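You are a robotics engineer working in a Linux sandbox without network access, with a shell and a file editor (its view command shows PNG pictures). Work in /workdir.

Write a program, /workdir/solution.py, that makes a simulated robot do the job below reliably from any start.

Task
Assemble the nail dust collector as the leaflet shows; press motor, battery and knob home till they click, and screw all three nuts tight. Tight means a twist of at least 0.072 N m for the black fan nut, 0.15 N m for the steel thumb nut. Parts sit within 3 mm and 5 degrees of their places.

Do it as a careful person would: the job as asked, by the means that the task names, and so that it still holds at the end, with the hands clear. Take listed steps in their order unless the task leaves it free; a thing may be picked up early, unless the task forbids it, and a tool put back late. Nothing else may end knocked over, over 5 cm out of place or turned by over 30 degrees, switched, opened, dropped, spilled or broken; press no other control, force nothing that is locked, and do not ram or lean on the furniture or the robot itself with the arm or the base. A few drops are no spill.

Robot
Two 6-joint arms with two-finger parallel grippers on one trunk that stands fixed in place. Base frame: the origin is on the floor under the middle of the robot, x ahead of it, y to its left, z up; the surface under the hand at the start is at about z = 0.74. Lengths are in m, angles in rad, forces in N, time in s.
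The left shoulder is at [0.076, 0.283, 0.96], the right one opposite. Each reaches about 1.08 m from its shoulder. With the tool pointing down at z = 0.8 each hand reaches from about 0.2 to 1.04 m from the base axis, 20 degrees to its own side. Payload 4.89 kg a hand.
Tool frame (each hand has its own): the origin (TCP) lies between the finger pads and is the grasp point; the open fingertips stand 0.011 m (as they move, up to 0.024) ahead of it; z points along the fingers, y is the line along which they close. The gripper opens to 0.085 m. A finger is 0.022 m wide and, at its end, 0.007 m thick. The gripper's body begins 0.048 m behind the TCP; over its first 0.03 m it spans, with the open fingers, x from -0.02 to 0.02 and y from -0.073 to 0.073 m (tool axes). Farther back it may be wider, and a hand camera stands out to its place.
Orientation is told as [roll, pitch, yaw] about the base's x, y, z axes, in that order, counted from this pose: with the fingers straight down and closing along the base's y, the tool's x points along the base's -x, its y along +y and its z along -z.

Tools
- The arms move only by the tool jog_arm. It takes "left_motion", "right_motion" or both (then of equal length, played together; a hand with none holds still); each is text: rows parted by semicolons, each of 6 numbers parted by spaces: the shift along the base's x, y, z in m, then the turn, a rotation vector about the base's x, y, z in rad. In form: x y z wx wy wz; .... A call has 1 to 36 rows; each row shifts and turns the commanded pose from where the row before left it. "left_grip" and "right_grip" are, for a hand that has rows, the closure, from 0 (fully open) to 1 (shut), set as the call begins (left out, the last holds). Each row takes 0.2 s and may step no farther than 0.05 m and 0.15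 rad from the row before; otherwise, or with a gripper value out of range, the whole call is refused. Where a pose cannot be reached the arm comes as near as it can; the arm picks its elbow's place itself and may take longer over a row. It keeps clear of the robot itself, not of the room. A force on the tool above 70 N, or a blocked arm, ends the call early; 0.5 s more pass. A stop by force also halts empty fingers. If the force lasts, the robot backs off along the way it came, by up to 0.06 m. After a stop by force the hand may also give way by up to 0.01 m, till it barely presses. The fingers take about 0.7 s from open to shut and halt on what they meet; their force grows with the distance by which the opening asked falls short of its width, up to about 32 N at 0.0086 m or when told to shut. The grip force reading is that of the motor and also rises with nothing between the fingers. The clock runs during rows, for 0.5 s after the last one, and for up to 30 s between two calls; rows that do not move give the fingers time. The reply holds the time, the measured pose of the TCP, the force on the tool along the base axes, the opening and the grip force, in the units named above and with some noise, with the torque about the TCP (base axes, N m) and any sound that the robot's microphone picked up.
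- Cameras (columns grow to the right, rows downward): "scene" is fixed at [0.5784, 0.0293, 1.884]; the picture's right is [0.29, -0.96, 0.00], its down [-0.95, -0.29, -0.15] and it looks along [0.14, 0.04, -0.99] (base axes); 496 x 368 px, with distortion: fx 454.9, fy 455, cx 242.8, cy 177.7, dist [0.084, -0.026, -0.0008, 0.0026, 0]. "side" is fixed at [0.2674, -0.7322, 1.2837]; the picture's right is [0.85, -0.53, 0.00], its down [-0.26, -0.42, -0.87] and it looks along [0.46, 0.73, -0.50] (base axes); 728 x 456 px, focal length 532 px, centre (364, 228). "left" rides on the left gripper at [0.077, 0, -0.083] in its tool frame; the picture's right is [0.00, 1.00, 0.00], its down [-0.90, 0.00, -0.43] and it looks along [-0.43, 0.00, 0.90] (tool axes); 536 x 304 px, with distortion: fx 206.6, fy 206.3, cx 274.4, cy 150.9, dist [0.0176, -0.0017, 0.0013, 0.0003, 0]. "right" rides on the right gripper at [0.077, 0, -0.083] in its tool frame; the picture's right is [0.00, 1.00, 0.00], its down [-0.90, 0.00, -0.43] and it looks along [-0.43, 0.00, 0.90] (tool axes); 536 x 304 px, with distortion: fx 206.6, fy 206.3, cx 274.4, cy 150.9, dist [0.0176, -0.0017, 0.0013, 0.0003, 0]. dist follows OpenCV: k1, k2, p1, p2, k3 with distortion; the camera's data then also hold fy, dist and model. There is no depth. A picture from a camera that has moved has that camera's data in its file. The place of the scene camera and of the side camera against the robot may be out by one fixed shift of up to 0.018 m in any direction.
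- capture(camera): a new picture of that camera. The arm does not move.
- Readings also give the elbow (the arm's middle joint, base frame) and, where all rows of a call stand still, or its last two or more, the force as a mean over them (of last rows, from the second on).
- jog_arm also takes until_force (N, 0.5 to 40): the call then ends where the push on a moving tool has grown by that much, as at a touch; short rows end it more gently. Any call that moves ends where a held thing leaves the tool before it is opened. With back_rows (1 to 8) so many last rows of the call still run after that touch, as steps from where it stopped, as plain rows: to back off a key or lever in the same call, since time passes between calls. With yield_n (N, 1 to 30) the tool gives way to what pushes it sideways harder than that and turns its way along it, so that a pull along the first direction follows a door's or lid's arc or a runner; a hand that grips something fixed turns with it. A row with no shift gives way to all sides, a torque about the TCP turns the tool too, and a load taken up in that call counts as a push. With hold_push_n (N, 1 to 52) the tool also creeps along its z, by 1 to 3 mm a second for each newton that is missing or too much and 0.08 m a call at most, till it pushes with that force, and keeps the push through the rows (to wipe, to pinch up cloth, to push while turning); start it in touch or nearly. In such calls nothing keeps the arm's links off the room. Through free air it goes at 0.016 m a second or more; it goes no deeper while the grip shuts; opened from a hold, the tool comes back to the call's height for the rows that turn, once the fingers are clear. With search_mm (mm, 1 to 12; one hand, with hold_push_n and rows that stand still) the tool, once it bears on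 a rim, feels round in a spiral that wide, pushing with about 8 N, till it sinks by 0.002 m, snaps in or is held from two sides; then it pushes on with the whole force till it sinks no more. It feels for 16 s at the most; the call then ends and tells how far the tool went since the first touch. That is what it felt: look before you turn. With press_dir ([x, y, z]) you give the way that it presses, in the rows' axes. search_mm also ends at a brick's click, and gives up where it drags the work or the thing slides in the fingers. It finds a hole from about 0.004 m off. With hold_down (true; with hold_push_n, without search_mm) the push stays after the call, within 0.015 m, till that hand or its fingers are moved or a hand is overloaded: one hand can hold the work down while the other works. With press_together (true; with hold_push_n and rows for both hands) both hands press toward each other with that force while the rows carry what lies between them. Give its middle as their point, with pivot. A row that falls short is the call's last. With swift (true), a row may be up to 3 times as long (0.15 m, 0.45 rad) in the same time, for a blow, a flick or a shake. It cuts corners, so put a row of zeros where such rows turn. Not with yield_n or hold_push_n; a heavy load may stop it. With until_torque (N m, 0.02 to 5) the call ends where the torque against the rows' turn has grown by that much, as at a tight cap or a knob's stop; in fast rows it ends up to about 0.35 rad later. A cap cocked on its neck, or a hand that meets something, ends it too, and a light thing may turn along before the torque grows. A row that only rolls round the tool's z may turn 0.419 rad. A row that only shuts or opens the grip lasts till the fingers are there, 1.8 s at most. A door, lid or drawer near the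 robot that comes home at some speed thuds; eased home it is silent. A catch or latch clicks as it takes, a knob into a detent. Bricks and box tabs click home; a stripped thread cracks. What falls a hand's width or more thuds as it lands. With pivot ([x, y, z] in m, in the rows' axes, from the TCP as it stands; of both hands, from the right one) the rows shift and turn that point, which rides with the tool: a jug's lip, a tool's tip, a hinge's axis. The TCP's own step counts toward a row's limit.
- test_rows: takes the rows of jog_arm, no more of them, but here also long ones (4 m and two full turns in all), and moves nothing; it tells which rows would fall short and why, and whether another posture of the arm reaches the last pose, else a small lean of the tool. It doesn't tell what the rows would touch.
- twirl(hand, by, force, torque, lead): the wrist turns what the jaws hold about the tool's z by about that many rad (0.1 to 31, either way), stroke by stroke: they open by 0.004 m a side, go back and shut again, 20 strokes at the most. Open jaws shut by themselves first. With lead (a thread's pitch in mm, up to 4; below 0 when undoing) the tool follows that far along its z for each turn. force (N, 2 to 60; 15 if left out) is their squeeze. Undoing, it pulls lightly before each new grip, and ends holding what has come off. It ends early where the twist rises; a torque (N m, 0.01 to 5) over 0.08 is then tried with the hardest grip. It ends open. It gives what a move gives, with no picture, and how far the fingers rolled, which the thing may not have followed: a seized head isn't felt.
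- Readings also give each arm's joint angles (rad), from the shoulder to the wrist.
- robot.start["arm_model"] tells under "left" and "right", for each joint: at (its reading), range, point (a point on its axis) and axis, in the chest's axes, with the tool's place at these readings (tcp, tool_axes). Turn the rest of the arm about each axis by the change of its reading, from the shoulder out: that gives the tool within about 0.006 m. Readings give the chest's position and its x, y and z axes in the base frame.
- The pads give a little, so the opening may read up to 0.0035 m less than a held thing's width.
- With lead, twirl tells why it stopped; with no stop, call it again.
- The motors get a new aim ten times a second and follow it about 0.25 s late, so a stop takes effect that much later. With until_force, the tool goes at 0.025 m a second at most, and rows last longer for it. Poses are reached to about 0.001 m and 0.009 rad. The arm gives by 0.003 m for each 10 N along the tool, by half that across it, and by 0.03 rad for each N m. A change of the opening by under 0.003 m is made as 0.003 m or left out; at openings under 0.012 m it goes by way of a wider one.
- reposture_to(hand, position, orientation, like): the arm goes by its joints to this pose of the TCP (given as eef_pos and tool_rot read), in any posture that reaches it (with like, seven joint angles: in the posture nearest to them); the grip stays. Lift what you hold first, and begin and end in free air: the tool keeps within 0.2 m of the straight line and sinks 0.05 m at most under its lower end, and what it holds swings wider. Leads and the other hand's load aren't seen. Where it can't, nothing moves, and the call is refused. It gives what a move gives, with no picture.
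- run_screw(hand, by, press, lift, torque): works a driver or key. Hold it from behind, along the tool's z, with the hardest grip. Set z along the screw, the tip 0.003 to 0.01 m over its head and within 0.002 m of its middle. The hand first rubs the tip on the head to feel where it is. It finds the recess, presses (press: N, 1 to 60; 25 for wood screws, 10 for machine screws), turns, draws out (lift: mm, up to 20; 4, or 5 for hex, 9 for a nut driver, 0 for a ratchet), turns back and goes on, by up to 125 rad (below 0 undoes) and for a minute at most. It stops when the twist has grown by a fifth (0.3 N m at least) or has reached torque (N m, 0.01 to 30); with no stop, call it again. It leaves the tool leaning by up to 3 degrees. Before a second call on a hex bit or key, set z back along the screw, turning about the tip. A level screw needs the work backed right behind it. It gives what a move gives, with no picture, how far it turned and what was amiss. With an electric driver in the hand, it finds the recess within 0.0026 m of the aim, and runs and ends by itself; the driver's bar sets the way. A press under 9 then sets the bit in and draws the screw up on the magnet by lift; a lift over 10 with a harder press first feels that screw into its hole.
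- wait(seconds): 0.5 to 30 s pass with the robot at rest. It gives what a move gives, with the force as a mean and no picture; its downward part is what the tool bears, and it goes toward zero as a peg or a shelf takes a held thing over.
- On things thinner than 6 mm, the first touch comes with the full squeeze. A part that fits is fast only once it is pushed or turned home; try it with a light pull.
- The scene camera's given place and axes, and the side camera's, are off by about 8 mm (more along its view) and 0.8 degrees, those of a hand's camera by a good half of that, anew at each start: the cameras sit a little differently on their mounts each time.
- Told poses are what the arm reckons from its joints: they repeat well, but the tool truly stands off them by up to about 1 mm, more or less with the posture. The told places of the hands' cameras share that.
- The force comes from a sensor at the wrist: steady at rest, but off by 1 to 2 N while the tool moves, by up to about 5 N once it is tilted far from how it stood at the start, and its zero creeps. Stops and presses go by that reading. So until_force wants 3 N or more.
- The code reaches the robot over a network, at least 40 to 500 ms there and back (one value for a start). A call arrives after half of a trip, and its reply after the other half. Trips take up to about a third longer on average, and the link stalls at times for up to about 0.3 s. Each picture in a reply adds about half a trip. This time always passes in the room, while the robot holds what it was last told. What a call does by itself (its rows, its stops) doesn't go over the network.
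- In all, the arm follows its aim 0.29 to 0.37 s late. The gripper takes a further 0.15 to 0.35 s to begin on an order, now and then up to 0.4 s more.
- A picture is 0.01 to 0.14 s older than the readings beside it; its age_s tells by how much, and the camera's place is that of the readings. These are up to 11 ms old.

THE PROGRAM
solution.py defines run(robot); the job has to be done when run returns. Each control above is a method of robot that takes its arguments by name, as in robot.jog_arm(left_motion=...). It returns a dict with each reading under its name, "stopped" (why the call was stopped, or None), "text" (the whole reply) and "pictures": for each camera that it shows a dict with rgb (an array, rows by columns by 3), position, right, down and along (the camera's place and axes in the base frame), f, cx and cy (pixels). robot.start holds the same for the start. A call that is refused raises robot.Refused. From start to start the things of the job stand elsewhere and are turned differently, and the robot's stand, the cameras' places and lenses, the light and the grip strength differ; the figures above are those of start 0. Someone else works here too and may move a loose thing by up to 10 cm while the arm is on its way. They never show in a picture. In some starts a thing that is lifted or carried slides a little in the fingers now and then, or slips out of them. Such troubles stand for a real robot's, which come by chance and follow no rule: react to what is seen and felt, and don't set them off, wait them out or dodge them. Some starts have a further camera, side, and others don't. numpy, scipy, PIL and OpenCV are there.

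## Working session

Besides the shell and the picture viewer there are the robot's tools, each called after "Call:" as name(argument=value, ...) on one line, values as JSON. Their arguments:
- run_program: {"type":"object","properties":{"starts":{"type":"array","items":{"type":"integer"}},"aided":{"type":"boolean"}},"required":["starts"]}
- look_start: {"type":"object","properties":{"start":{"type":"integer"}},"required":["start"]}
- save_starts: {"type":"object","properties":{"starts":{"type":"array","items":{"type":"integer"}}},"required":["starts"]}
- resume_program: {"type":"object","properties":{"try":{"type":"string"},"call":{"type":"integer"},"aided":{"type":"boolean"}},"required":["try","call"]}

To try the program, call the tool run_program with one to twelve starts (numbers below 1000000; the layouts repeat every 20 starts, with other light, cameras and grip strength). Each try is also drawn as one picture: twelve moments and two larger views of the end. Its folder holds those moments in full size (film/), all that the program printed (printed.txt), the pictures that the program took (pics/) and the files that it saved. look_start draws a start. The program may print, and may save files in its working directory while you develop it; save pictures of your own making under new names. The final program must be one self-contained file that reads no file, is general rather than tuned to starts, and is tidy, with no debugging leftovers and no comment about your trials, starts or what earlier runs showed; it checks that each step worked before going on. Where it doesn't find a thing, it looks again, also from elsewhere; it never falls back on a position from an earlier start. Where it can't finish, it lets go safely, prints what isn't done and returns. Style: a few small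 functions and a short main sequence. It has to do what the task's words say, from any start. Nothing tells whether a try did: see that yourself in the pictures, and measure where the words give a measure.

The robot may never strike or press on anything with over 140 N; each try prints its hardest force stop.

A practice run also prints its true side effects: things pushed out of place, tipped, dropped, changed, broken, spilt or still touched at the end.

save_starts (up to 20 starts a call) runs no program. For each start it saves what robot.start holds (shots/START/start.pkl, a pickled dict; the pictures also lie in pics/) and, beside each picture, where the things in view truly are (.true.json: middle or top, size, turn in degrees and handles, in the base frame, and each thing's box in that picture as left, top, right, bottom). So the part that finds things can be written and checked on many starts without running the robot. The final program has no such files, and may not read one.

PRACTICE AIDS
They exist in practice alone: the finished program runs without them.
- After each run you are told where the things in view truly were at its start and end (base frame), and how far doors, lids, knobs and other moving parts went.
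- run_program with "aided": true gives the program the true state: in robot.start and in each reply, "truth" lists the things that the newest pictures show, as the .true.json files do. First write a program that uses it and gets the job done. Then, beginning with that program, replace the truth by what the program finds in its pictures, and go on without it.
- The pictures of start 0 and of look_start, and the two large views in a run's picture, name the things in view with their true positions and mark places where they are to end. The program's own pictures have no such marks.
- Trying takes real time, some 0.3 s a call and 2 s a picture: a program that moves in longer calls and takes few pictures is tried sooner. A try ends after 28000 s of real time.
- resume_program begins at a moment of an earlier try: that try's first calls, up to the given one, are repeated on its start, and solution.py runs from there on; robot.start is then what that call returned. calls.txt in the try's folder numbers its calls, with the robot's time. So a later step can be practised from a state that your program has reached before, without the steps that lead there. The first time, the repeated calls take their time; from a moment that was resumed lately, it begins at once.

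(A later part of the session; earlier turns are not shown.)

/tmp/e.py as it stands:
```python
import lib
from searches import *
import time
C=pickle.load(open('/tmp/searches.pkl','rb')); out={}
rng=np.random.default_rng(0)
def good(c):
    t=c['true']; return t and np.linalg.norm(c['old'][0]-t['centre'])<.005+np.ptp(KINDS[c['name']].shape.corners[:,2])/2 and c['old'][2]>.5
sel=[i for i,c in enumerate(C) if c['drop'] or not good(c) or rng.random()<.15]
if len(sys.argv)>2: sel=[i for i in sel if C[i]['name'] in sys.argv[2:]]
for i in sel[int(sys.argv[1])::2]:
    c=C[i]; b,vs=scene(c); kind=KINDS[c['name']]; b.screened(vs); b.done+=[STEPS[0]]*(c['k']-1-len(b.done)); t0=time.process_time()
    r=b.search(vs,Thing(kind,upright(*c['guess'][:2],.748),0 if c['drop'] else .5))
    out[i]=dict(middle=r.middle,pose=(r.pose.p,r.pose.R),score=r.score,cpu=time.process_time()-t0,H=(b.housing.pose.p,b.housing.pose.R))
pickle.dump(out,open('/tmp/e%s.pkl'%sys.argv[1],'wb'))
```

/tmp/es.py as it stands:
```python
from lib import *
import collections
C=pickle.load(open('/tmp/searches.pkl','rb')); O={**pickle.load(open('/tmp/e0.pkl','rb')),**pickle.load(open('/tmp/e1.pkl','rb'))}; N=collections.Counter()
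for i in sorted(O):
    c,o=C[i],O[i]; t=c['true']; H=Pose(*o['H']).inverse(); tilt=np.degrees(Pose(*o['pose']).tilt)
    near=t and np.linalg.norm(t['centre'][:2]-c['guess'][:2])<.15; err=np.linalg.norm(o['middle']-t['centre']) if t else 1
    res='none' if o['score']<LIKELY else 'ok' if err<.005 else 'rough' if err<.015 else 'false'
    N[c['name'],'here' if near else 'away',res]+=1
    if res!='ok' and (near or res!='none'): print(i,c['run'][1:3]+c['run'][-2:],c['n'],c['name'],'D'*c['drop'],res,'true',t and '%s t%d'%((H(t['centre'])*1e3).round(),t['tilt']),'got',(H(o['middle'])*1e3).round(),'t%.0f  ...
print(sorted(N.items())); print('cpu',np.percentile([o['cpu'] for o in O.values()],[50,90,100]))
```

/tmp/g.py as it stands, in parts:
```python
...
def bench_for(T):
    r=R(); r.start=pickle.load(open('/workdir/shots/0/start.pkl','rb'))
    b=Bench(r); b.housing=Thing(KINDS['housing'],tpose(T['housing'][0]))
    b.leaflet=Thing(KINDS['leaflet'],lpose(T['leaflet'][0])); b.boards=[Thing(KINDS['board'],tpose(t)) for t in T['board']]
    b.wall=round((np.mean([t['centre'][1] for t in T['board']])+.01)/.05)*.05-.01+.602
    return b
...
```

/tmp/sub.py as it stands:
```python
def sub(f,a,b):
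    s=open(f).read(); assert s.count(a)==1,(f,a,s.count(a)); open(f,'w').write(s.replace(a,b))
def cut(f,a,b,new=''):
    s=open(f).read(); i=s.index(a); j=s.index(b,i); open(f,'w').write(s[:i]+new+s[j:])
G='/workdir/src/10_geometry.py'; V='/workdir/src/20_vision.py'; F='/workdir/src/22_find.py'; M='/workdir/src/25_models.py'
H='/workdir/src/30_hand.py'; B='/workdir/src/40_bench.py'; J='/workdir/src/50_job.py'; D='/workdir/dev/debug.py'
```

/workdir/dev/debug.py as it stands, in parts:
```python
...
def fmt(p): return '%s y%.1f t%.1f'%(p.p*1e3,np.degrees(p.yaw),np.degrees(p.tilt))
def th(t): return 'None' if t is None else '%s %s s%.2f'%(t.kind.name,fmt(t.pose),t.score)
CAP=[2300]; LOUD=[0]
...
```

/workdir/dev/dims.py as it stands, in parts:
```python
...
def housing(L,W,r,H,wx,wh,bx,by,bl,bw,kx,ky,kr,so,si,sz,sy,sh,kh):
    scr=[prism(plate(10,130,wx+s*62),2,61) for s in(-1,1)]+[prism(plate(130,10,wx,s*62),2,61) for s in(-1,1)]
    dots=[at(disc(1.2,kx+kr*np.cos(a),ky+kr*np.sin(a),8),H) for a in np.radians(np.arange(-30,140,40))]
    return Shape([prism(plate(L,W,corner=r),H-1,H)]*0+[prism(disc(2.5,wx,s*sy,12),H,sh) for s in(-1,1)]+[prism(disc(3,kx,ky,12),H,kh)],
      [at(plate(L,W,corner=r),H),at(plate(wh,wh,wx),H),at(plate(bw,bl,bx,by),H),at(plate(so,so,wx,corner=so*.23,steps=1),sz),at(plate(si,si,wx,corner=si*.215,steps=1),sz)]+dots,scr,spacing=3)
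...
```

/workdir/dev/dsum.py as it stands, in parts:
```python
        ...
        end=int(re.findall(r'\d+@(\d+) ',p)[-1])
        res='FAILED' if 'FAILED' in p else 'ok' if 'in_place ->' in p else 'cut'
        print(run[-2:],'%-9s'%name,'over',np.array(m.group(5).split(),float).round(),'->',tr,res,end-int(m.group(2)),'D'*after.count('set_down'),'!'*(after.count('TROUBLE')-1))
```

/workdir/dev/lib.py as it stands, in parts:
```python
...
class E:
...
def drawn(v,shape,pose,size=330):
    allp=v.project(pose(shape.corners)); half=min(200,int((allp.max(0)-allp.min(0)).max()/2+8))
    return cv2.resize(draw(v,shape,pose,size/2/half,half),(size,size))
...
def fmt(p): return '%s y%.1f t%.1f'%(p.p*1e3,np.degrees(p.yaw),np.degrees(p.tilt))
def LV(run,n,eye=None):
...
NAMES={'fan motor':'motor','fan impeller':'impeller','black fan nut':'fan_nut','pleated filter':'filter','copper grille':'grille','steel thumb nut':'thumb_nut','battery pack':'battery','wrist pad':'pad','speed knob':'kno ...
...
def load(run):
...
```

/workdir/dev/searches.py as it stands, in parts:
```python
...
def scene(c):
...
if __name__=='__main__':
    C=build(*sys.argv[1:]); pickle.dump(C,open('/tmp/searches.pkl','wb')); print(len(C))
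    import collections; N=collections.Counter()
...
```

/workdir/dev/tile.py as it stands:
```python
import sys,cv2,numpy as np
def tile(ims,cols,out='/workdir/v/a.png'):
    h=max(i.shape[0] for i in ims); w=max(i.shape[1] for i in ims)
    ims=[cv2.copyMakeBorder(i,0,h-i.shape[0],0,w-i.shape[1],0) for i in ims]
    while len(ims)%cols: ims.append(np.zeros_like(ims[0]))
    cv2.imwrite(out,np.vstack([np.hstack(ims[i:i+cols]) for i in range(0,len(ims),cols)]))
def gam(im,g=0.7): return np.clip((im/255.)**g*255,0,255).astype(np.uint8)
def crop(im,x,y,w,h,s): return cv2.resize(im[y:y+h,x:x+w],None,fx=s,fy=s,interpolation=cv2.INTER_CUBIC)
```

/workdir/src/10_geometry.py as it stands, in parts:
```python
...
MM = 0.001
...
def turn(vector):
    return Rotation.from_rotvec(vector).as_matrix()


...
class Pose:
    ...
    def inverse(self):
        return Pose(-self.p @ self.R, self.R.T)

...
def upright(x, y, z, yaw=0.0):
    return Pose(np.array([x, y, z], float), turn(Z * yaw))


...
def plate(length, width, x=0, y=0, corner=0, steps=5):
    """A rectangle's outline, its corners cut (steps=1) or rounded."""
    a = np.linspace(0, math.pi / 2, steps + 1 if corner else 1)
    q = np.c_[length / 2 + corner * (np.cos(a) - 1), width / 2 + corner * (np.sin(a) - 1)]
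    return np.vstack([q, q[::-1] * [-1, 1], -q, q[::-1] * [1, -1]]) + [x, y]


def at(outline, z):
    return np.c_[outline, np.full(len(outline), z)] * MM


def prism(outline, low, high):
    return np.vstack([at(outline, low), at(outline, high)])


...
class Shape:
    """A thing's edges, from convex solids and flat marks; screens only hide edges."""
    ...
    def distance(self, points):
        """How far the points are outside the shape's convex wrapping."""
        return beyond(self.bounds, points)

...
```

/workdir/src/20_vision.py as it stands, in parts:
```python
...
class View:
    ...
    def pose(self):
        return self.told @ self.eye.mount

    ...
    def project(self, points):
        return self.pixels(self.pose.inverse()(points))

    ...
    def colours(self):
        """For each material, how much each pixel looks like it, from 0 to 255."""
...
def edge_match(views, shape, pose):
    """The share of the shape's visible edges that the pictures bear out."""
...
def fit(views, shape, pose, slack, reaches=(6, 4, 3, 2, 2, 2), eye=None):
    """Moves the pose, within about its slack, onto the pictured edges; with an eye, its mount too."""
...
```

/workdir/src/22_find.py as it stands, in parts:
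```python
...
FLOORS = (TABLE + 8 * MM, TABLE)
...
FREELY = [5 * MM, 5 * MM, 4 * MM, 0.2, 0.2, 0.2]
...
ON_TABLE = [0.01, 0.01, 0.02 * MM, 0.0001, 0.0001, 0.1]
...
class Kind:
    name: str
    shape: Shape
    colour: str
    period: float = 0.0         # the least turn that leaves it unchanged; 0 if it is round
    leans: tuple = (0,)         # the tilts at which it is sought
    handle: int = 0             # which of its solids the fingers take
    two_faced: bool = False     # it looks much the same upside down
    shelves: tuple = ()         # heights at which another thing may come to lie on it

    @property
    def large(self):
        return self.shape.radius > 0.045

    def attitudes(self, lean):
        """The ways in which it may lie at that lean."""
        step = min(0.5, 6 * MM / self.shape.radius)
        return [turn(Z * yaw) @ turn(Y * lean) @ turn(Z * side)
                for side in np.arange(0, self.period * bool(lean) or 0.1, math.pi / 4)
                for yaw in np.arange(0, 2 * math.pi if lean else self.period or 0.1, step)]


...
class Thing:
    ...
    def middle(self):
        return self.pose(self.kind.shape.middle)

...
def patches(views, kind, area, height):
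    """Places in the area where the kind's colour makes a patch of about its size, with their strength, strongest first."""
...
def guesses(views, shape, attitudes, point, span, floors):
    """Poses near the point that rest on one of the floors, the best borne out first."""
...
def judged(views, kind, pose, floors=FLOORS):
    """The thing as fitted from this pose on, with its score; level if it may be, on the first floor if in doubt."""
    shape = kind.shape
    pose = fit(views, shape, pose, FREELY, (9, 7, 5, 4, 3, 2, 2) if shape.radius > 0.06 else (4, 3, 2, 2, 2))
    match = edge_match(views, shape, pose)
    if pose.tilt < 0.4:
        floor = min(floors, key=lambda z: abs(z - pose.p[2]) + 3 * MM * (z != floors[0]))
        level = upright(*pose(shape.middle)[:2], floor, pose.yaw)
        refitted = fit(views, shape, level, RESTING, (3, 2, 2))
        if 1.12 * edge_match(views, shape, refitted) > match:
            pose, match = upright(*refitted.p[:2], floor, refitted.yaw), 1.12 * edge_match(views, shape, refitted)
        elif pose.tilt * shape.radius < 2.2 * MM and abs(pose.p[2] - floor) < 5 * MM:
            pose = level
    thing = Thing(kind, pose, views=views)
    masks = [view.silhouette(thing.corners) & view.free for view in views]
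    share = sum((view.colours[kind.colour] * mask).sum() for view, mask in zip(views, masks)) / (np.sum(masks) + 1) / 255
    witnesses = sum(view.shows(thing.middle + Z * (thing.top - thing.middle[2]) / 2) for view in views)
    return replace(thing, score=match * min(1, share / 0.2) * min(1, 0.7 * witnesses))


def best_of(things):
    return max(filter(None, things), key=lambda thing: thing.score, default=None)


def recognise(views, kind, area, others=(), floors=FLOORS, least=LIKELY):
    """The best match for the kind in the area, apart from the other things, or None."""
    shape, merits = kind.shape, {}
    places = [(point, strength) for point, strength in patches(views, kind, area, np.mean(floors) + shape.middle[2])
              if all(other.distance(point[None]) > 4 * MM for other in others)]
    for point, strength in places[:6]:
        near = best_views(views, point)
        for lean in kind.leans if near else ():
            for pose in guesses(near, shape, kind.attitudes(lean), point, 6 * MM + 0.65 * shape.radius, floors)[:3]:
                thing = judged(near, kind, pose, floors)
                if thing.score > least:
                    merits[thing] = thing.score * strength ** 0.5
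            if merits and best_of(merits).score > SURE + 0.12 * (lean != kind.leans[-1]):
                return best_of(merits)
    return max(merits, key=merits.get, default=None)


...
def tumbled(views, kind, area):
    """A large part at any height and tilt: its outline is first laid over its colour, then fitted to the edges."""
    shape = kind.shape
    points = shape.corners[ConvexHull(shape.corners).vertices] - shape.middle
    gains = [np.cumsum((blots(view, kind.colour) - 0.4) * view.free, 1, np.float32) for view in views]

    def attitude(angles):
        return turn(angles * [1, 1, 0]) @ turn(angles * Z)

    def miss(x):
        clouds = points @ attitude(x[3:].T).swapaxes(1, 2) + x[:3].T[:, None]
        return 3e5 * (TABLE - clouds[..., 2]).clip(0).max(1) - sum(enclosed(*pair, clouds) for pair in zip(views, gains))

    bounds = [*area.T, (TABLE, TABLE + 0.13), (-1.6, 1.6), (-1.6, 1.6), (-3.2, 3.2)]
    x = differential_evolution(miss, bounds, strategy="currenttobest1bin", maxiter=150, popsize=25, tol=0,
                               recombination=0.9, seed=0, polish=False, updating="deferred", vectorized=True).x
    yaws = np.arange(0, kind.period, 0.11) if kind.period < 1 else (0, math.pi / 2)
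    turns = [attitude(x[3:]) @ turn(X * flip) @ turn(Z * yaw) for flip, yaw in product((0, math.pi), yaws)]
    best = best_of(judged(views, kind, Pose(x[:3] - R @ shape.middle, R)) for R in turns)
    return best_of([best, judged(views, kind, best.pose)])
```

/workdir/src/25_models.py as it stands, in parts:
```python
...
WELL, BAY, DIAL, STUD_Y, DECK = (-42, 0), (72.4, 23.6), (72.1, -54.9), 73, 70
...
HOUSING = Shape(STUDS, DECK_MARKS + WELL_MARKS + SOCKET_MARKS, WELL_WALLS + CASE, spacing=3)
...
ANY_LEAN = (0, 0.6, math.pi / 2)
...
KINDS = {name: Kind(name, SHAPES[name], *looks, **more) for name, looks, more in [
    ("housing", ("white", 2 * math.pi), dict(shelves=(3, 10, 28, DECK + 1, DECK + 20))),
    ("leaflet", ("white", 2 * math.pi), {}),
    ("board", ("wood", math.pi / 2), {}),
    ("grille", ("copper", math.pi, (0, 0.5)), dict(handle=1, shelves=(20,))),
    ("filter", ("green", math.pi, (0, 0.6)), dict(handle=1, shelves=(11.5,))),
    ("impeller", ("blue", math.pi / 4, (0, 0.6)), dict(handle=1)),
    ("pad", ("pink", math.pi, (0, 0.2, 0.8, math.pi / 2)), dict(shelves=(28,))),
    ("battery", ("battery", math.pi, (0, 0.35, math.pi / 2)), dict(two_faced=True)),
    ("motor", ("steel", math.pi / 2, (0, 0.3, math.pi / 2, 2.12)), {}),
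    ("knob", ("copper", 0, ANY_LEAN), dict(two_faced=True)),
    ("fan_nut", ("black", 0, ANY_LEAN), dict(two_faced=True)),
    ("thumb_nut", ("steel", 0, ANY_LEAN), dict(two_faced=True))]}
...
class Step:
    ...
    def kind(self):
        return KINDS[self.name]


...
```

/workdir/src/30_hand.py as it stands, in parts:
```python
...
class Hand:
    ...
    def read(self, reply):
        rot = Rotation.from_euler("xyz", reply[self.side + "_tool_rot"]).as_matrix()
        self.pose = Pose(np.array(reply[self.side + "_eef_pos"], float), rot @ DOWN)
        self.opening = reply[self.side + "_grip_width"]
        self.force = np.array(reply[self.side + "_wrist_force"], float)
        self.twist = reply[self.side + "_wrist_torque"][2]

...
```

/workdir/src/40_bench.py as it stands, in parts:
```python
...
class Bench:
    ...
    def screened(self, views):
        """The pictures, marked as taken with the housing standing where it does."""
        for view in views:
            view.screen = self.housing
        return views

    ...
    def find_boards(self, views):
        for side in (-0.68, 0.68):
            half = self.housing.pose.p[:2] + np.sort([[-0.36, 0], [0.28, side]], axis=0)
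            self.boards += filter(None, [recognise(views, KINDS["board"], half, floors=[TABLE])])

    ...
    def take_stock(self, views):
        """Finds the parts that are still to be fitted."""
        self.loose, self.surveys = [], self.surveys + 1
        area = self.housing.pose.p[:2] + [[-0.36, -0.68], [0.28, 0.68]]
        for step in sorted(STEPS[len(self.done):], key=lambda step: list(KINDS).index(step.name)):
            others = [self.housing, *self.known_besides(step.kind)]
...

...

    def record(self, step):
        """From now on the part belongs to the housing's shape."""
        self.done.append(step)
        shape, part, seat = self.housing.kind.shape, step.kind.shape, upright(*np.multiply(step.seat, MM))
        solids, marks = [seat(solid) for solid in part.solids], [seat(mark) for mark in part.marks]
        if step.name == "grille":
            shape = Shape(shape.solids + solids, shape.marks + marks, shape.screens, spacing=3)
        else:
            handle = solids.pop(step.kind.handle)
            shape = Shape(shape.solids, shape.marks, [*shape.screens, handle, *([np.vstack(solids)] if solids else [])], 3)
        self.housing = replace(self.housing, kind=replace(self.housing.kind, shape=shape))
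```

```bash
cat /tmp/bash_jobs.1000/b1577eaf67b6/stdout | cut -c1-150; cat /tmp/bash_jobs.1000/b1577eaf67b6/stderr | tail
```

```text
152 1660 107 pad rough true [ 81 -147 14] t180 got [ 80 -147 22] t0 s0.42 look [ 98 -211 15]
167 1660 161 pad rough true [ 116 -263 14] t180 got [ 116 -263 22] t0 s0.44 look [ 115 -264 15]
210 1720 168 grille D none true [15 22 98] t7 got [ -7 130 24] t0 s0.21 look [ -8 131 15]
212 1720 174 grille D none true [14 22 98] t7 got [ 8 42 117] t23 s0.21 look [ -8 114 15]
213 1720 189 grille D false true [14 22 98] t7 got [ -2 171 16] t0 s0.36 look [ 0 0 15]
216 1720 198 grille D none true [15 22 98] t7 got [ 9 42 120] t26 s0.20 look [-12 115 15]
217 1720 213 grille D false true [14 22 98] t7 got [ -6 188 16] t0 s0.36 look [ 0 0 15]
218 1720 216 grille D none true [15 22 98] t7 got [-13 134 24] t0 s0.21 look [-12 133 15]
222 1720 242 thumb_nut D false true [ 17 60 112] t5 got [-130 108 11] t77 s0.36 look [ -5 63 110]
223 1720 245 thumb_nut D false true [-42 -73 101] t0 got [-115 45 101] t91 s0.57 look [-122 -54 15]
224 1720 248 thumb_nut D false true [ 17 60 112] t5 got [-78 39 36] t92 s0.45 look [-115 43 15]
225 1720 251 thumb_nut D false true [ 17 60 112] t5 got [ 67 177 20] t84 s0.43 look [65 68 15]
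231 1720 297 thumb_nut D false true [-41 -73 101] t0 got [-362 177 19] t79 s0.35 look [-314 47 15]
245 1721 94 fan_nut D false true [-72 -10 35] t0 got [-24 -51 11] t92 s0.59 look [ 6 -51 15]
264 1722 108 grille D rough true [138 76 62] t24 got [137 74 56] t28 s0.47 look [ 27 19 110]
271 1723 66 impeller D none true [-61 6 49] t124 got [-71 10 46] t56 s0.21 look [-80 7 15]
272 1723 69 impeller D none true [-61 5 49] t124 got [-65 5 50] t129 s0.24 look [-80 6 15]
273 1723 72 impeller D none true [-61 5 49] t124 got [-70 11 53] t60 s0.26 look [-80 6 15]
274 1723 75 impeller D none true [-61 6 49] t124 got [-71 12 50] t56 s0.22 look [-80 6 15]
286 1724 88 impeller D rough true [-149 37 60] t68 got [-139 45 55] t113 s0.51 look [-119 43 15]
297 1724 174 fan_nut D false true [-90 2 17] t90 got [-125 35 8] t95 s0.49 look [-90 1 15]
323 1726 62 fan_nut D rough true [-88 -47 14] t0 got [-90 -41 21] t78 s0.45 look [-82 -11 45]
331 1726 110 fan_nut D false true [-88 -47 14] t0 got [-64 -51 11] t82 s0.49 look [-65 -51 15]
390 1733 93 fan_nut D false true [-142 -17 7] t0 got [-89 -51 10] t83 s0.56 look [ 48 6 110]
394 1733 117 fan_nut D false true [-142 -17 7] t0 got [ 48 49 100] t40 s0.62 look [126 -5 16]
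395 1733 120 fan_nut D false true [-143 -17 7] t0 got [64 2 78] t73 s0.50 look [ 24 69 110]
398 1733 141 fan_nut D false true [-143 -17 7] t0 got [ 6 -51 8] t92 s0.50 look [ 6 -50 15]
407 1734 71 fan_nut D false true [-88 38 14] t180 got [-132 28 13] t77 s0.37 look [-62 -2 45]
408 1734 74 fan_nut D false true [-87 38 14] t180 got [-85 -49 20] t83 s0.53 look [-62 -1 45]
409 1734 77 fan_nut D false true [-87 38 14] t180 got [-130 54 9] t82 s0.54 look [-85 -49 15]
410 1734 80 fan_nut D false true [-87 37 14] t180 got [ 6 -52 10] t91 s0.58 look [ 4 -51 15]
411 1734 85 fan_nut D false true [-87 38 14] t180 got [-90 -51 7] t93 s0.63 look [ 6 -52 15]
416 1734 118 fan_nut D false true [-88 38 14] t180 got [-10 -49 13] t88 s0.55 look [108 -69 110]
417 1734 121 fan_nut D false true [-87 39 14] t180 got [ 228 -128 9] t94 s0.39 look [ 209 -206 15]
424 1736 36 motor D false true [-132 4 13] t121 got [-186 121 29] t87 s0.35 look [-153 -40 16]
425 1736 39 motor D none true [-132 3 13] t121 got [-180 125 29] t0 s0.10 look [-178 124 15]
428 1736 49 motor false true [ 8 -220 13] t121 got [-25 -83 27] t88 s0.41 look [ -13 -210 15]
429 1736 52 motor false true [ 9 -219 13] t121 got [-42 0 29] t0 s0.33 look [-21 -77 110]
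430 1736 55 motor none true [ 9 -220 13] t121 got [-41 -2 28] t10 s0.26 look [-21 -78 110]
436 1739 62 fan_nut D none true [-91 -21 23] t67 got [-43 -2 54] t6 s0.01 look [-60 -5 46]
437 1739 65 fan_nut D false true [-91 -20 23] t67 got [ -2 -49 19] t75 s0.46 look [-60 -5 45]
486 2264 59 fan_nut D false true [-146 -1 10] t90 got [-90 -51 10] t83 s0.64 look [ 33 5 110]
488 2264 68 fan_nut D rough true [-147 -1 10] t90 got [-147 -4 6] t80 s0.60 look [-91 -51 15]
569 2577 138 thumb_nut D false true [ -2 -211 7] t0 got [-19 72 103] t29 s0.61 look [46 7 15]
571 2577 144 thumb_nut D false true [ -2 -211 7] t0 got [ -3 206 20] t38 s0.45 look [-29 82 15]
578 2577 225 thumb_nut none true [ 295 -166 12] t90 got [267 -36 15] t0 s0.00 look [266 -35 15]
580 2577 258 thumb_nut rough true [ 295 -166 12] t90 got [ 288 -164 11] t82 s0.36 look [ 292 -167 15]
682 2585 59 fan_nut false true [-155 -78 15] t0 got [-22 -50 14] t82 s0.59 look [ 28 -17 110]
684 2585 77 fan_nut false true [-155 -79 15] t0 got [55 88 10] t89 s0.36 look [-30 96 16]
686 2585 83 fan_nut rough true [-155 -79 15] t0 got [-151 -67 18] t29 s0.33 look [-30 96 16]
[(('battery', 'here', 'ok'), 9), (('fan_nut', 'away', 'false'), 9), (('fan_nut', 'away', 'none'), 3), (('fan_nut', 'away', 'ok'), 2), (('fan_nut', 'aw
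cpu [ 1.6 15.4 49.5]
```

```bash
cd /workdir; cat > /tmp/m.py <<'E'
import lib
from searches import *
C=pickle.load(open('/tmp/searches.pkl','rb')); O={**pickle.load(open('/tmp/e0.pkl','rb')),**pickle.load(open('/tmp/e1.pkl','rb'))}
L=[]
for i in sorted(O):
    c,o=C[i],O[i]; t=c['true']
    if t and np.linalg.norm(o['middle']-t['centre'])<.005 and not KINDS[c['name']].large:
        h=Pose(*o['H']).inverse()(t['centre'])*1e3
        if abs(h[0])<112 and abs(h[1])<82 or h[2]>32: L.append('%s %s s%.2f'%(c['name'],h.round().astype(int),o['score']))
print('; '.join(L))
ims=[]
for i in (428,424,167,272):
    c=C[i]; b,vs=scene(c); b.screened(vs); k=KINDS[c['name']]; m=np.array(c['true']['centre'])
    if k.large:
        r=tumbled(vs,k,m[:2]+[[-.15],[.15]])
    else:
        print(patches(vs,k,m[:2]+[[-.15],[.15]],.76)[:6],m)
        r=best_of(judged(vs,k,p) for p in guesses(vs,k.shape,k.attitudes(2.12),m,.02,FLOORS)[:5])
    print(i,fmt(r.pose),r.score,edge_match(vs,k.shape,r.pose),(r.middle-m)*1e3); ims+=[drawn(v,k.shape,r.pose,280) for v in vs[:3]]
    if not k.large:
        v=vs[0]; px=v.project(m[None])[0].astype(int); ims.append(cv2.resize(cv2.cvtColor(v.colours['steel'][px[1]-35:px[1]+35,px[0]-35:px[0]+35],cv2.COLOR_GRAY2BGR),(280,280)))
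    else: ims.append(cv2.resize(gam(vs[0].rgb[:,116:420,::-1]),(280,280)))
tile(ims,4)
E
./py /tmp/m.py
```

```text
motor [-280  -60   37] s0.60; motor [-281  -58   37] s0.63; fan_nut [-72 -10  35] s0.70; fan_nut [-73 -11  35] s0.67; fan_nut [-73 -11  35] s0.66; fan_nut [-73 -11  35] s0.69; fan_nut [-72 -11  35] s0.59; fan_nut [-72 -10  35] s0.55; fan_nut [-72 -11  35] s0.63; fan_nut [-73 -11  35] s0.65; motor [-63 -29  33] s0.55; motor [-63 -29  33] s0.50; fan_nut [-89   2  17] s0.60; fan_nut [-89   2  17] s0.66; fan_nut [-89   2  17] s0.53; fan_nut [-90   2  17] s0.60; thumb_nut [ 79 -19  77] s0.62; fan_nut [-88 -46  14] s0.61; fan_nut [-88 -46  14] s0.47; fan_nut [-87 -47  14] s0.56; fan_nut [-87 -47  14] s0.53; fan_nut [-87 -47  14] s0.56; fan_nut [-87 -47  14] s0.45; fan_nut [-88 -47  14] s0.51; fan_nut [-42  -2  17] s0.58; motor [-240  -58   37] s0.49; motor [-240  -59   37] s0.39; fan_nut [-87  38  14] s0.53; fan_nut [-87  38  14] s0.62; fan_nut [-88  37  14] s0.66; fan_nut [-88  37  14] s0.60
[(array([0.6, 0.1, 0.8]), np.float64(0.2862659368869098)), (array([ 0.6, -0. ,  0.8]), np.float64(0.18381369260331246)), (array([ 0.6, -0.1,  0.8]), np.float64(0.1506203483575359)), (array([ 0.4, -0. ,  0.8]), np.float64(0.09808701007386086))] [ 0.4 -0.   0.8]
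428 [423.5   1.7 764.4] y-122.1 t121.7 0.24173108704023358 0.5101646941139193 [-0.2  1.3  0.1]
[(array([0.8, 0. , 0.8]), np.float64(0.22260273849610782)), (array([ 0.6, -0. ,  0.8]), np.float64(0.18454053943450754)), (array([0.8, 0.2, 0.8]), np.float64(0.14741594416677778)), (array([0.8, 0.3, 0.8]), np.float64(0.13799570169758676)), (array([0.8, 0.1, 0.8]), np.float64(0.13431553823809528)), (array([0.6, 0. , 0.8]), np.float64(0.11982311102296973))] [0.6 0.1 0.8]
424 [647.3 124.5 765.5] y-87.4 t122.4 0.3248831994703059 0.4699548309838068 [-1.   0.3  1. ]
167 [442.5  -7.7 748. ] y90.0 t0.0 0.4356387486232403 0.2810583084561998 [-0.5  0.3  8.4]
272 [657.3 150.8 797.8] y-58.7 t128.4 0.2363481546045486 0.2363481546045486 [-0.4  4.1  1.1]
```

View /workdir/v/a.png

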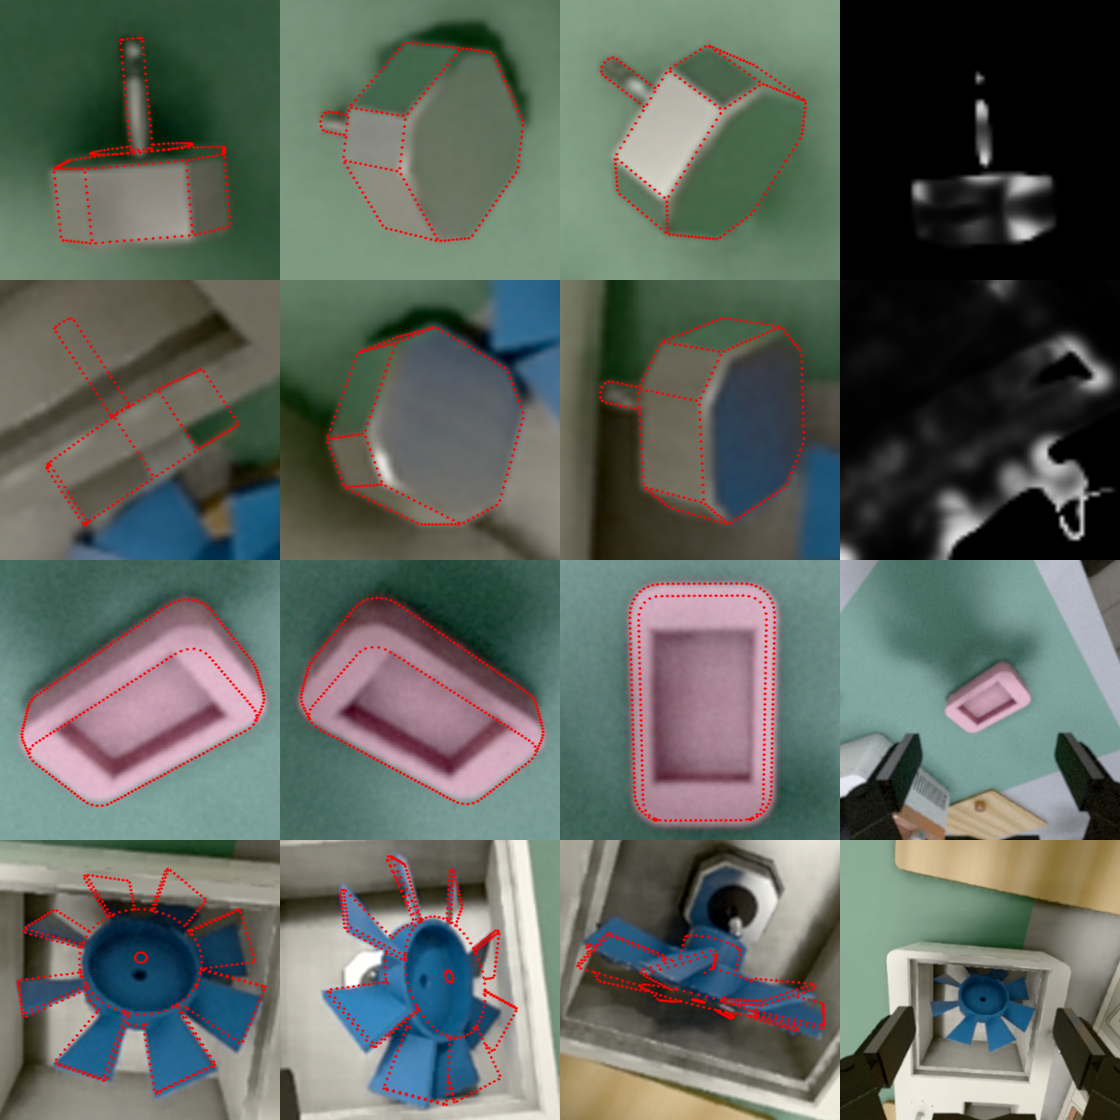

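```bash
cd /workdir; cat > /tmp/m.py <<'E'
import lib
from searches import *
C=pickle.load(open('/tmp/searches.pkl','rb'))
c=C[167]; b,vs=scene(c); k=KINDS['pad']; m=np.array(c['true']['centre'])
R=turn(Z*math.pi/2)@turn(X*math.pi); p0=Pose(m-R@k.shape.middle,R)
p=fit(vs,k.shape,p0,FREELY); print(fmt(p),edge_match(vs,k.shape,p))
best=[]
for w in np.arange(36,44,.5):
    for l in np.arange(58,66,.5):
        S=Shape([],[at(plate(w,l),0.8)[::-1]]); best.append((edge_match(vs,S,p),w,l))
print(sorted(best)[-4:]); _,w,l=max(best)
for d in range(6,18):
    S=Shape(k.shape.solids,[at(plate(w,l),0.8)[::-1]],spacing=2); print(d,round(edge_match(vs,Shape([],[at(plate(w,l),d)[::-1]]),p),2),end='; ')
q=fit(vs,S,p0,FREELY); print(edge_match(vs,S,q),fmt(q))
E
./py /tmp/m.py
```

```text
[442.3  -7.9 769.6] y-158.1 t178.6 0.5805308338658299Traceback (most recent call last):
  File "/tmp/m.py", line 10, in <module>
    S=Shape([],[at(plate(w,l),0.8)[::-1]]); best.append((edge_match(vs,S,p),w,l))
  File "/workdir/src/10_geometry.py", line 119, in __init__
    self.bounds = np.unique(ConvexHull(self.corners).equations.round(7), axis=0)
                            ~~~~~~~~~~^^^^^^^^^^^^^^
  File "scipy/spatial/_qhull.pyx", line 2492, in scipy.spatial._qhull.ConvexHull.__init__
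  File "scipy/spatial/_qhull.pyx", line 356, in scipy.spatial._qhull._Qhull.__init__
scipy.spatial._qhull.QhullError: QH6154 Qhull precision error: Initial simplex is flat (facet 1 is coplanar with the interior point)

While executing:  | qhull i Qt
Options selected for Qhull 2020.2.r 2020/08/31:
  run-id 1282645773  incidence  Qtriangulate  _pre-merge  _zero-centrum
  _max-width 0.058  Error-roundoff 3.9e-17  _one-merge 2.7e-16
  _near-inside 1.4e-15  Visible-distance 7.7e-17  U-max-coplanar 7.7e-17
  Width-outside 1.5e-16  _wide-facet 4.6e-16  _maxoutside 3.1e-16

The input to qhull appears to be less than 3 dimensional, or a
computation has overflowed.

Qhull could not construct a clearly convex simplex from points:
- p3(v4): 0.018 0.029 0.0008
- p2(v3): -0.018 0.029 0.0008
- p0(v2): 0.018 -0.029 0.0008
- p1(v1): -0.018 -0.029 0.0008

The center point is coplanar with a facet, or a vertex is coplanar
with a neighboring facet.  The maximum round off error for
computing distances is 3.9e-17.  The center point, facets and distances
to the center point are as follows:

center point        0        0   0.0008

facet p2 p0 p1 distance=    0
facet p3 p0 p1 distance=    0
facet p3 p2 p1 distance=    0
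facet p3 p2 p0 distance=    0

These points either have a maximum or minimum x-coordinate, or
they maximize the determinant for k coordinates.  Trial points
are first selected from points that maximize a coordinate.

The min and max coordinates for each dimension are:
  0:    -0.018     0.018  difference= 0.036
  1:    -0.029     0.029  difference= 0.058
  2:    0.0008    0.0008  difference=    0

If the input should be full dimensional, you have several options that
may determine an initial simplex:
  - use 'QJ'  to joggle the input and make it full dimensional
  - use 'QbB' to scale the points to the unit cube
  - use 'QR0' to randomly rotate the input for different maximum points
  - use 'Qs'  to search all points for the initial simplex
  - use 'En'  to specify a maximum roundoff error less than 3.9e-17.
  - trace execution with 'T3' to see the determinant for each point.

If the input is lower dimensional:
  - use 'QJ' to joggle the input and make it full dimensional
  - use 'Qbk:0Bk:0' to delete coordinate k from the input.  You should
    pick the coordinate with the least range.  The hull will have the
    correct topology.
  - determine the flat containing the points, rotate the points
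    into a coordinate plane, and delete the other coordinates.
  - add one or more points to make the input full dimensional.
```

```bash
cd /workdir; cat > /tmp/m.py <<'E'
import lib
from searches import *
C=pickle.load(open('/tmp/searches.pkl','rb'))
c=C[167]; b,vs=scene(c); k=KINDS['pad']; m=np.array(c['true']['centre'])
R=turn(Z*math.pi/2)@turn(X*math.pi); p0=Pose(m-R@k.shape.middle,R)
p=fit(vs,k.shape,p0,FREELY); p=fit(vs,k.shape,p,FREELY)
best=[]
for w in np.arange(36,44,1):
    for l in np.arange(58,68,1):
        S=Shape([],[at(plate(w,l),0.8)[::-1]],[prism(plate(1,1),20,21)]); best.append((round(edge_match(vs,S,p),2),w,l))
print(sorted(best)[-4:]); _,w,l=max(best)
S=Shape(k.shape.solids,[at(plate(w,l),0.8)[::-1]],spacing=2)
q=fit(vs,S,p0,FREELY); print(edge_match(vs,S,q))
_j=lib.judged
def j(views,kind,pose,*a):
    t=_j(views,kind,pose,*a); print((pose(kind.shape.middle)-m)*1e3,'t%.0f'%np.degrees(pose.tilt),'->',(t.middle-m)*1e3,'t%.0f s%.2f'%(np.degrees(t.pose.tilt),t.score)); return t
lib.judged=j
for i in (167,152):
  c=C[i]; b,vs=scene(c);m=np.array(c['true']['centre'])
  for kk in (k,replace(k,shape=S)): tumbled(vs,kk,m[:2]+[[-.15],[.15]]); print()
E
./py /tmp/m.py
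```

```text
[(np.float64(0.49), np.int64(39), np.int64(60)), (np.float64(0.49), np.int64(39), np.int64(61)), (np.float64(0.5), np.int64(40), np.int64(60)), (np.float64(0.51), np.int64(40), np.int64(61))]
0.5748848288363709
[-0.2  0.8  7.7] t5 -> [-0.5  0.3  8.4] t0 s0.44
[-0.2  0.8  7.7] t5 -> [-1.   1.8  8.4] t0 s0.18
[-0.2  0.8  7.7] t175 -> [-0.4  1.9  6.6] t169 s0.41
[-0.2  0.8  7.7] t175 -> [-0.2  0.8  6.9] t172 s0.15
[-0.5  0.3  8.4] t0 -> [-0.5  0.2  8.4] t0 s0.44

[-0.2  0.8  7.7] t5 -> [-0.5  0.3  8.4] t0 s0.44
[-0.2  0.8  7.7] t5 -> [-1.   1.8  8.4] t0 s0.18
[-0.2  0.8  7.7] t175 -> [-0.6  2.4  7.5] t168 s0.36
[-0.2  0.8  7.7] t175 -> [-0.8  0.5  8.6] t175 s0.13
[-0.5  0.3  8.4] t0 -> [-0.5  0.2  8.4] t0 s0.44

[-0.1  1.   9.4] t5 -> [0.2 0.8 8.4] t0 s0.41
[-0.1  1.   9.4] t5 -> [ 0.5 -0.6  8.4] t0 s0.13
[-0.1  1.   9.4] t175 -> [-0.3 -1.1  9.2] t169 s0.35
[-0.1  1.   9.4] t175 -> [0.1 0.6 8.1] t174 s0.13
[0.2 0.8 8.4] t0 -> [0.2 0.8 8.4] t0 s0.41

[-0.1  1.   9.4] t5 -> [0.2 0.8 8.4] t0 s0.41
[-0.1  1.   9.4] t5 -> [ 0.5 -0.6  8.4] t0 s0.13
[-0.1  1.   9.4] t175 -> [-0.6 -0.5 10. ] t169 s0.28
[-0.1  1.   9.4] t175 -> [-0.9  1.9  8.9] t177 s0.15
[0.2 0.8 8.4] t0 -> [0.2 0.8 8.4] t0 s0.41
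```

```bash
cd /workdir; python3 - <<'E'
exec(open('/tmp/sub.py').read())
sub(F,'''    best = best_of(judged(views, kind, Pose(x[:3] - R @ shape.middle, R)) for R in turns)
''','''    best = best_of(judged(views, kind, Pose(x[:3] - R @ shape.middle - Z * lower, R))
                   for R, lower in product(turns, (0, 7 * MM)))
''')
sub(F,'''    shelves: tuple = ()  ''','''    share: float = 0.2          # how much of its outline has its colour, at the least
    shelves: tuple = ()  ''')
sub(F,'min(1, share / 0.2)','min(1, share / kind.share)')
sub(M,'''(0, 0.3, math.pi / 2, 2.12)), {})''','''(0, 0.3, math.pi / 2, 2.12)), dict(share=0.1))''')
sub(M,'''("black", 0, ANY_LEAN), dict(two_faced=True))''','''("black", 0, ANY_LEAN), dict(two_faced=True, share=0.5))''')
sub(M,'''(0, 0.6)), dict(handle=1)),''','''(0, 0.6)), dict(handle=1, shelves=(11.8,))),''')
sub(M,'shelves=(3, 10, 28, DECK + 1, DECK + 20)','shelves=(3, 10, DECK + 1)')
s=open(B).read(); i=s.index('    def record(')
open(B,'w').write(s[:i]+'''    def record(self, step):
        """From now on the part belongs to the housing's shape."""
        self.done.append(step)
        kind, part, seat = self.housing.kind, step.kind, upright(*np.multiply(step.seat, MM))
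        shape, solids = kind.shape, [seat(solid) for solid in part.shape.solids]
        if part.name == "grille":
            shape = Shape(shape.solids + solids, shape.marks + [seat(mark) for mark in part.shape.marks], shape.screens, 3)
        else:
            screens = [solids.pop(part.handle), *([np.vstack(solids)] if solids else [])]
            shape = Shape(shape.solids, shape.marks, shape.screens + screens, 3)
        uncovered = [z for z in kind.shelves if z > step.seat[2] or not part.shelves]
        shelves = (*uncovered, *(step.seat[2] + z for z in part.shelves))
        self.housing = replace(self.housing, kind=replace(kind, shape=shape, shelves=shelves))
''')
E
./mk dev/debug.py; export OMP_NUM_THREADS=1 OPENBLAS_NUM_THREADS=1; (timeout 570 ./py /tmp/e.py 0 motor pad fan_nut > /tmp/c0.txt 2>&1 & timeout 570 ./py /tmp/e.py 1 motor pad fan_nut > /tmp/c1.txt 2>&1; wait); cat /tmp/c0.txt /tmp/c1.txt; ./py /tmp/es.py | sed 's/  */ /g; s/\.\]/]/g; s/\. / /g' | cut -c1-400
```

```text
297 1724 174 fan_nut D false true [-90 2 17] t90 got [-125 35 8] t95 s0.46 look [-90 1 15]
323 1726 62 fan_nut D none true [-88 -47 14] t0 got [-81 -12 12] t5 s0.00 look [-82 -11 45]
324 1726 65 fan_nut D none true [-88 -46 14] t0 got [-81 -11 15] t0 s0.00 look [-81 -11 45]
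329 1726 104 fan_nut D false true [-87 -47 14] t0 got [34 88 18] t91 s0.37 look [-94 95 16]
330 1726 107 fan_nut D false true [-88 -47 14] t0 got [149 84 19] t82 s0.34 look [124 -10 15]
331 1726 110 fan_nut D none true [-88 -47 14] t0 got [-65 -51 15] t0 s0.26 look [-65 -51 15]
395 1733 120 fan_nut D false true [-143 -17 7] t0 got [64 2 78] t73 s0.50 look [ 24 69 110]
407 1734 71 fan_nut D false true [-88 38 14] t180 got [-132 28 13] t77 s0.37 look [-62 -2 45]
408 1734 74 fan_nut D none true [-87 38 14] t180 got [-62 -0 15] t0 s0.00 look [-62 -1 45]
409 1734 77 fan_nut D false true [-87 38 14] t180 got [-130 54 9] t82 s0.54 look [-85 -49 15]
410 1734 80 fan_nut D false true [-87 37 14] t180 got [-74 -52 37] t90 s0.47 look [ 4 -51 15]
411 1734 85 fan_nut D false true [-87 38 14] t180 got [-56 -56 82] t91 s0.46 look [ 6 -52 15]
412 1734 88 fan_nut D false true [-87 38 14] t180 got [-90 -52 15] t0 s0.33 look [-90 -51 15]
415 1734 115 fan_nut D none true [-88 37 14] t180 got [-47 96 15] t0 s0.15 look [-47 97 15]
416 1734 118 fan_nut D false true [-88 38 14] t180 got [ 13 -58 81] t87 s0.46 look [108 -69 110]
428 1736 49 motor false true [ 8 -220 13] t121 got [-25 -83 27] t88 s0.41 look [ -13 -210 15]
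436 1739 62 fan_nut D none true [-91 -21 23] t67 got [-43 -2 54] t6 s0.00 look [-60 -5 46]
437 1739 65 fan_nut D none true [-91 -20 23] t67 got [-58 -7 15] t0 s0.00 look [-60 -5 45]
486 2264 59 fan_nut D false true [-146 -1 10] t90 got [ 1 -47 37] t85 s0.51 look [ 33 5 110]
488 2264 68 fan_nut D rough true [-147 -1 10] t90 got [-147 -4 6] t80 s0.60 look [-91 -51 15]
682 2585 59 fan_nut false true [-155 -78 15] t0 got [ -1 -48 41] t84 s0.51 look [ 28 -17 110]
686 2585 83 fan_nut rough true [-155 -79 15] t0 got [-151 -67 18] t29 s0.33 look [-30 96 16]
[(('fan_nut', 'away', 'false'), 5), (('fan_nut', 'away', 'none'), 7), (('fan_nut', 'away', 'ok'), 2), (('fan_nut', 'away', 'rough'), 1), (('fan_nut', 'here', 'false'), 7), (('fan_nut', 'here', 'none'), 7), (('fan_nut', 'here', 'ok'), 46), (('fan_nut', 'here', 'rough'), 1), (('motor', 'here', 'false'), 1), (('motor', 'here', 'ok'), 52), (('pad', 'here', 'ok'), 13)]
cpu [ 1.6 5.8 17.1]
```

```bash
cd /workdir; python3 - <<'E'
exec(open('/tmp/sub.py').read())
sub(F,'''    shape, merits = kind.shape, {}
    places = [(point, strength) for point, strength in patches(views, kind, area, np.mean(floors) + shape.middle[2])
              if all(other.distance(point[None]) > 4 * MM for other in others)]
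    for point, strength in places[:6]:
''','''    def vacant(point):
        return all(other.distance(point[None]) > 4 * MM for other in others)

    shape, merits = kind.shape, {}
    places = [place for place in patches(views, kind, area, np.mean(floors) + shape.middle[2]) if vacant(place[0])]
    for point, strength in places[:6]:
''')
sub(F,'if thing.score > least:','if thing.score > least and vacant(thing.middle):')
sub('/workdir/dev/drops.py','LOW=0.2','LOW=0.45')
E
sed -i "s/'in_place ->' in p/'check_place ->' in p/" dev/dsum.py; ./mk dev/debug.py dev/drops.py; cat > /tmp/m.py <<'E'
from lib import *
import time
sys.path.insert(0,'/tmp')
from g import bench_for
# the stock-taking must still find everything
import re
bad=0
for run in sorted(glob.glob('/workdir/runs/025_*'))[int(sys.argv[1])::2]:
    run=os.path.basename(run); eyes={}; T={}; vs=[]
    for n in range(28):
        d=pickle.load(open(f'/workdir/runs/{run}/view{n:03d}.pkl','rb'))
        for t in d['truth']:
            if t['name'] in NAMES:
                l=T.setdefault(NAMES[t['name']],[])
                if not any(np.linalg.norm(np.array(u['centre'])-t['centre'])<.005 for u in l): l.append(t)
    b=bench_for(T)
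    for cal,sv in ((range(3,9),range(9,15)),(range(15,21),range(22,28))):
        e=E(); c=[LV(run,n,e) for n in cal]; p=b.housing.pose
        for _ in range(2): p=fit(c,HOUSING,p,ON_TABLE,(14,12,10,8,6,4,3,2,2,2),eye=e)
        e.casts=[pickle.load(open(f'/workdir/runs/{run}/view{sv[-1]:03d}.pkl','rb'))['white']]
        for n in sv: w=e.casts; v=LV(run,n,e); e.casts=w; vs.append(v)
    b.screened(vs); t0=time.process_time(); b.boards=[]; b.find_boards(vs); b.take_stock(vs)
    print(run,len(b.boards),len(b.loose),' '.join('%s %.0f/%.2f'%(t.kind.name[:5],min(np.linalg.norm(t.middle-u['centre']) for u in T[t.kind.name])*1e3,t.score) for t in b.loose),'cpu%.0f'%(time.process_time()-t0),flush=True)
E
export OMP_NUM_THREADS=1 OPENBLAS_NUM_THREADS=1; (timeout 570 ./py /tmp/m.py 0 > /tmp/c0.txt 2>&1 & timeout 570 ./py /tmp/m.py 1 > /tmp/c1.txt 2>&1; wait); cat /tmp/c0.txt /tmp/c1.txt
```

```text
025_start75 2 10 grill 1/0.74 filte 3/0.43 impel 1/0.62 pad 2/0.52 batte 2/0.75 motor 1/0.58 knob 1/0.59 fan_n 1/0.64 thumb 1/0.82 thumb 2/0.49 cpu28
025_start77 2 10 grill 1/0.79 filte 0/0.86 impel 1/0.83 pad 1/0.56 batte 1/0.82 motor 1/0.77 knob 1/0.76 fan_n 0/0.87 thumb 0/0.75 thumb 1/0.82 cpu15
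025_start79 2 10 grill 1/0.70 filte 1/0.70 impel 1/0.75 pad 2/0.46 batte 1/0.74 motor 1/0.72 knob 1/0.60 fan_n 1/0.72 thumb 1/0.61 thumb 1/0.42 cpu42
025_start81 2 10 grill 1/0.81 filte 2/0.53 impel 2/0.70 pad 1/0.58 batte 2/0.75 motor 1/0.59 knob 2/0.65 fan_n 1/0.65 thumb 1/0.87 thumb 2/0.73 cpu28
025_start83 2 10 grill 1/0.84 filte 1/0.72 impel 1/0.74 pad 1/0.63 batte 1/0.80 motor 1/0.67 knob 1/0.51 fan_n 1/0.70 thumb 0/0.69 thumb 1/0.77 cpu24
025_start85 2 10 grill 1/0.78 filte 1/0.50 impel 1/0.60 pad 0/0.52 batte 3/0.63 motor 1/0.52 knob 2/0.63 fan_n 6/0.48 thumb 1/0.76 thumb 2/0.64 cpu33
025_start76 2 10 grill 1/0.81 filte 2/0.64 impel 2/0.71 pad 1/0.62 batte 2/0.85 motor 1/0.66 knob 2/0.66 fan_n 1/0.73 thumb 1/0.74 thumb 1/0.82 cpu27
025_start78 2 10 grill 1/0.71 filte 0/0.82 impel 1/0.72 pad 1/0.51 batte 1/0.73 motor 1/0.72 knob 1/0.49 fan_n 0/0.74 thumb 0/0.62 thumb 0/0.73 cpu33
025_start80 2 10 grill 1/0.65 filte 1/0.60 impel 1/0.73 pad 1/0.41 batte 1/0.63 motor 1/0.70 knob 1/0.69 fan_n 0/0.68 thumb 1/0.72 thumb 1/0.65 cpu44
025_start82 2 10 grill 1/0.78 filte 1/0.87 impel 1/0.80 pad 1/0.56 batte 1/0.80 motor 1/0.80 knob 1/0.65 fan_n 0/0.83 thumb 0/0.78 thumb 1/0.74 cpu16
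025_start84 2 10 grill 1/0.74 filte 2/0.55 impel 1/0.67 pad 1/0.46 batte 2/0.78 motor 1/0.64 knob 1/0.61 fan_n 3/0.53 thumb 1/0.74 thumb 1/0.75 cpu27
025_start86 2 10 grill 1/0.70 filte 1/0.81 impel 1/0.75 pad 1/0.55 batte 1/0.68 motor 1/0.73 knob 2/0.64 fan_n 0/0.75 thumb 1/0.69 thumb 1/0.63 cpu32
```

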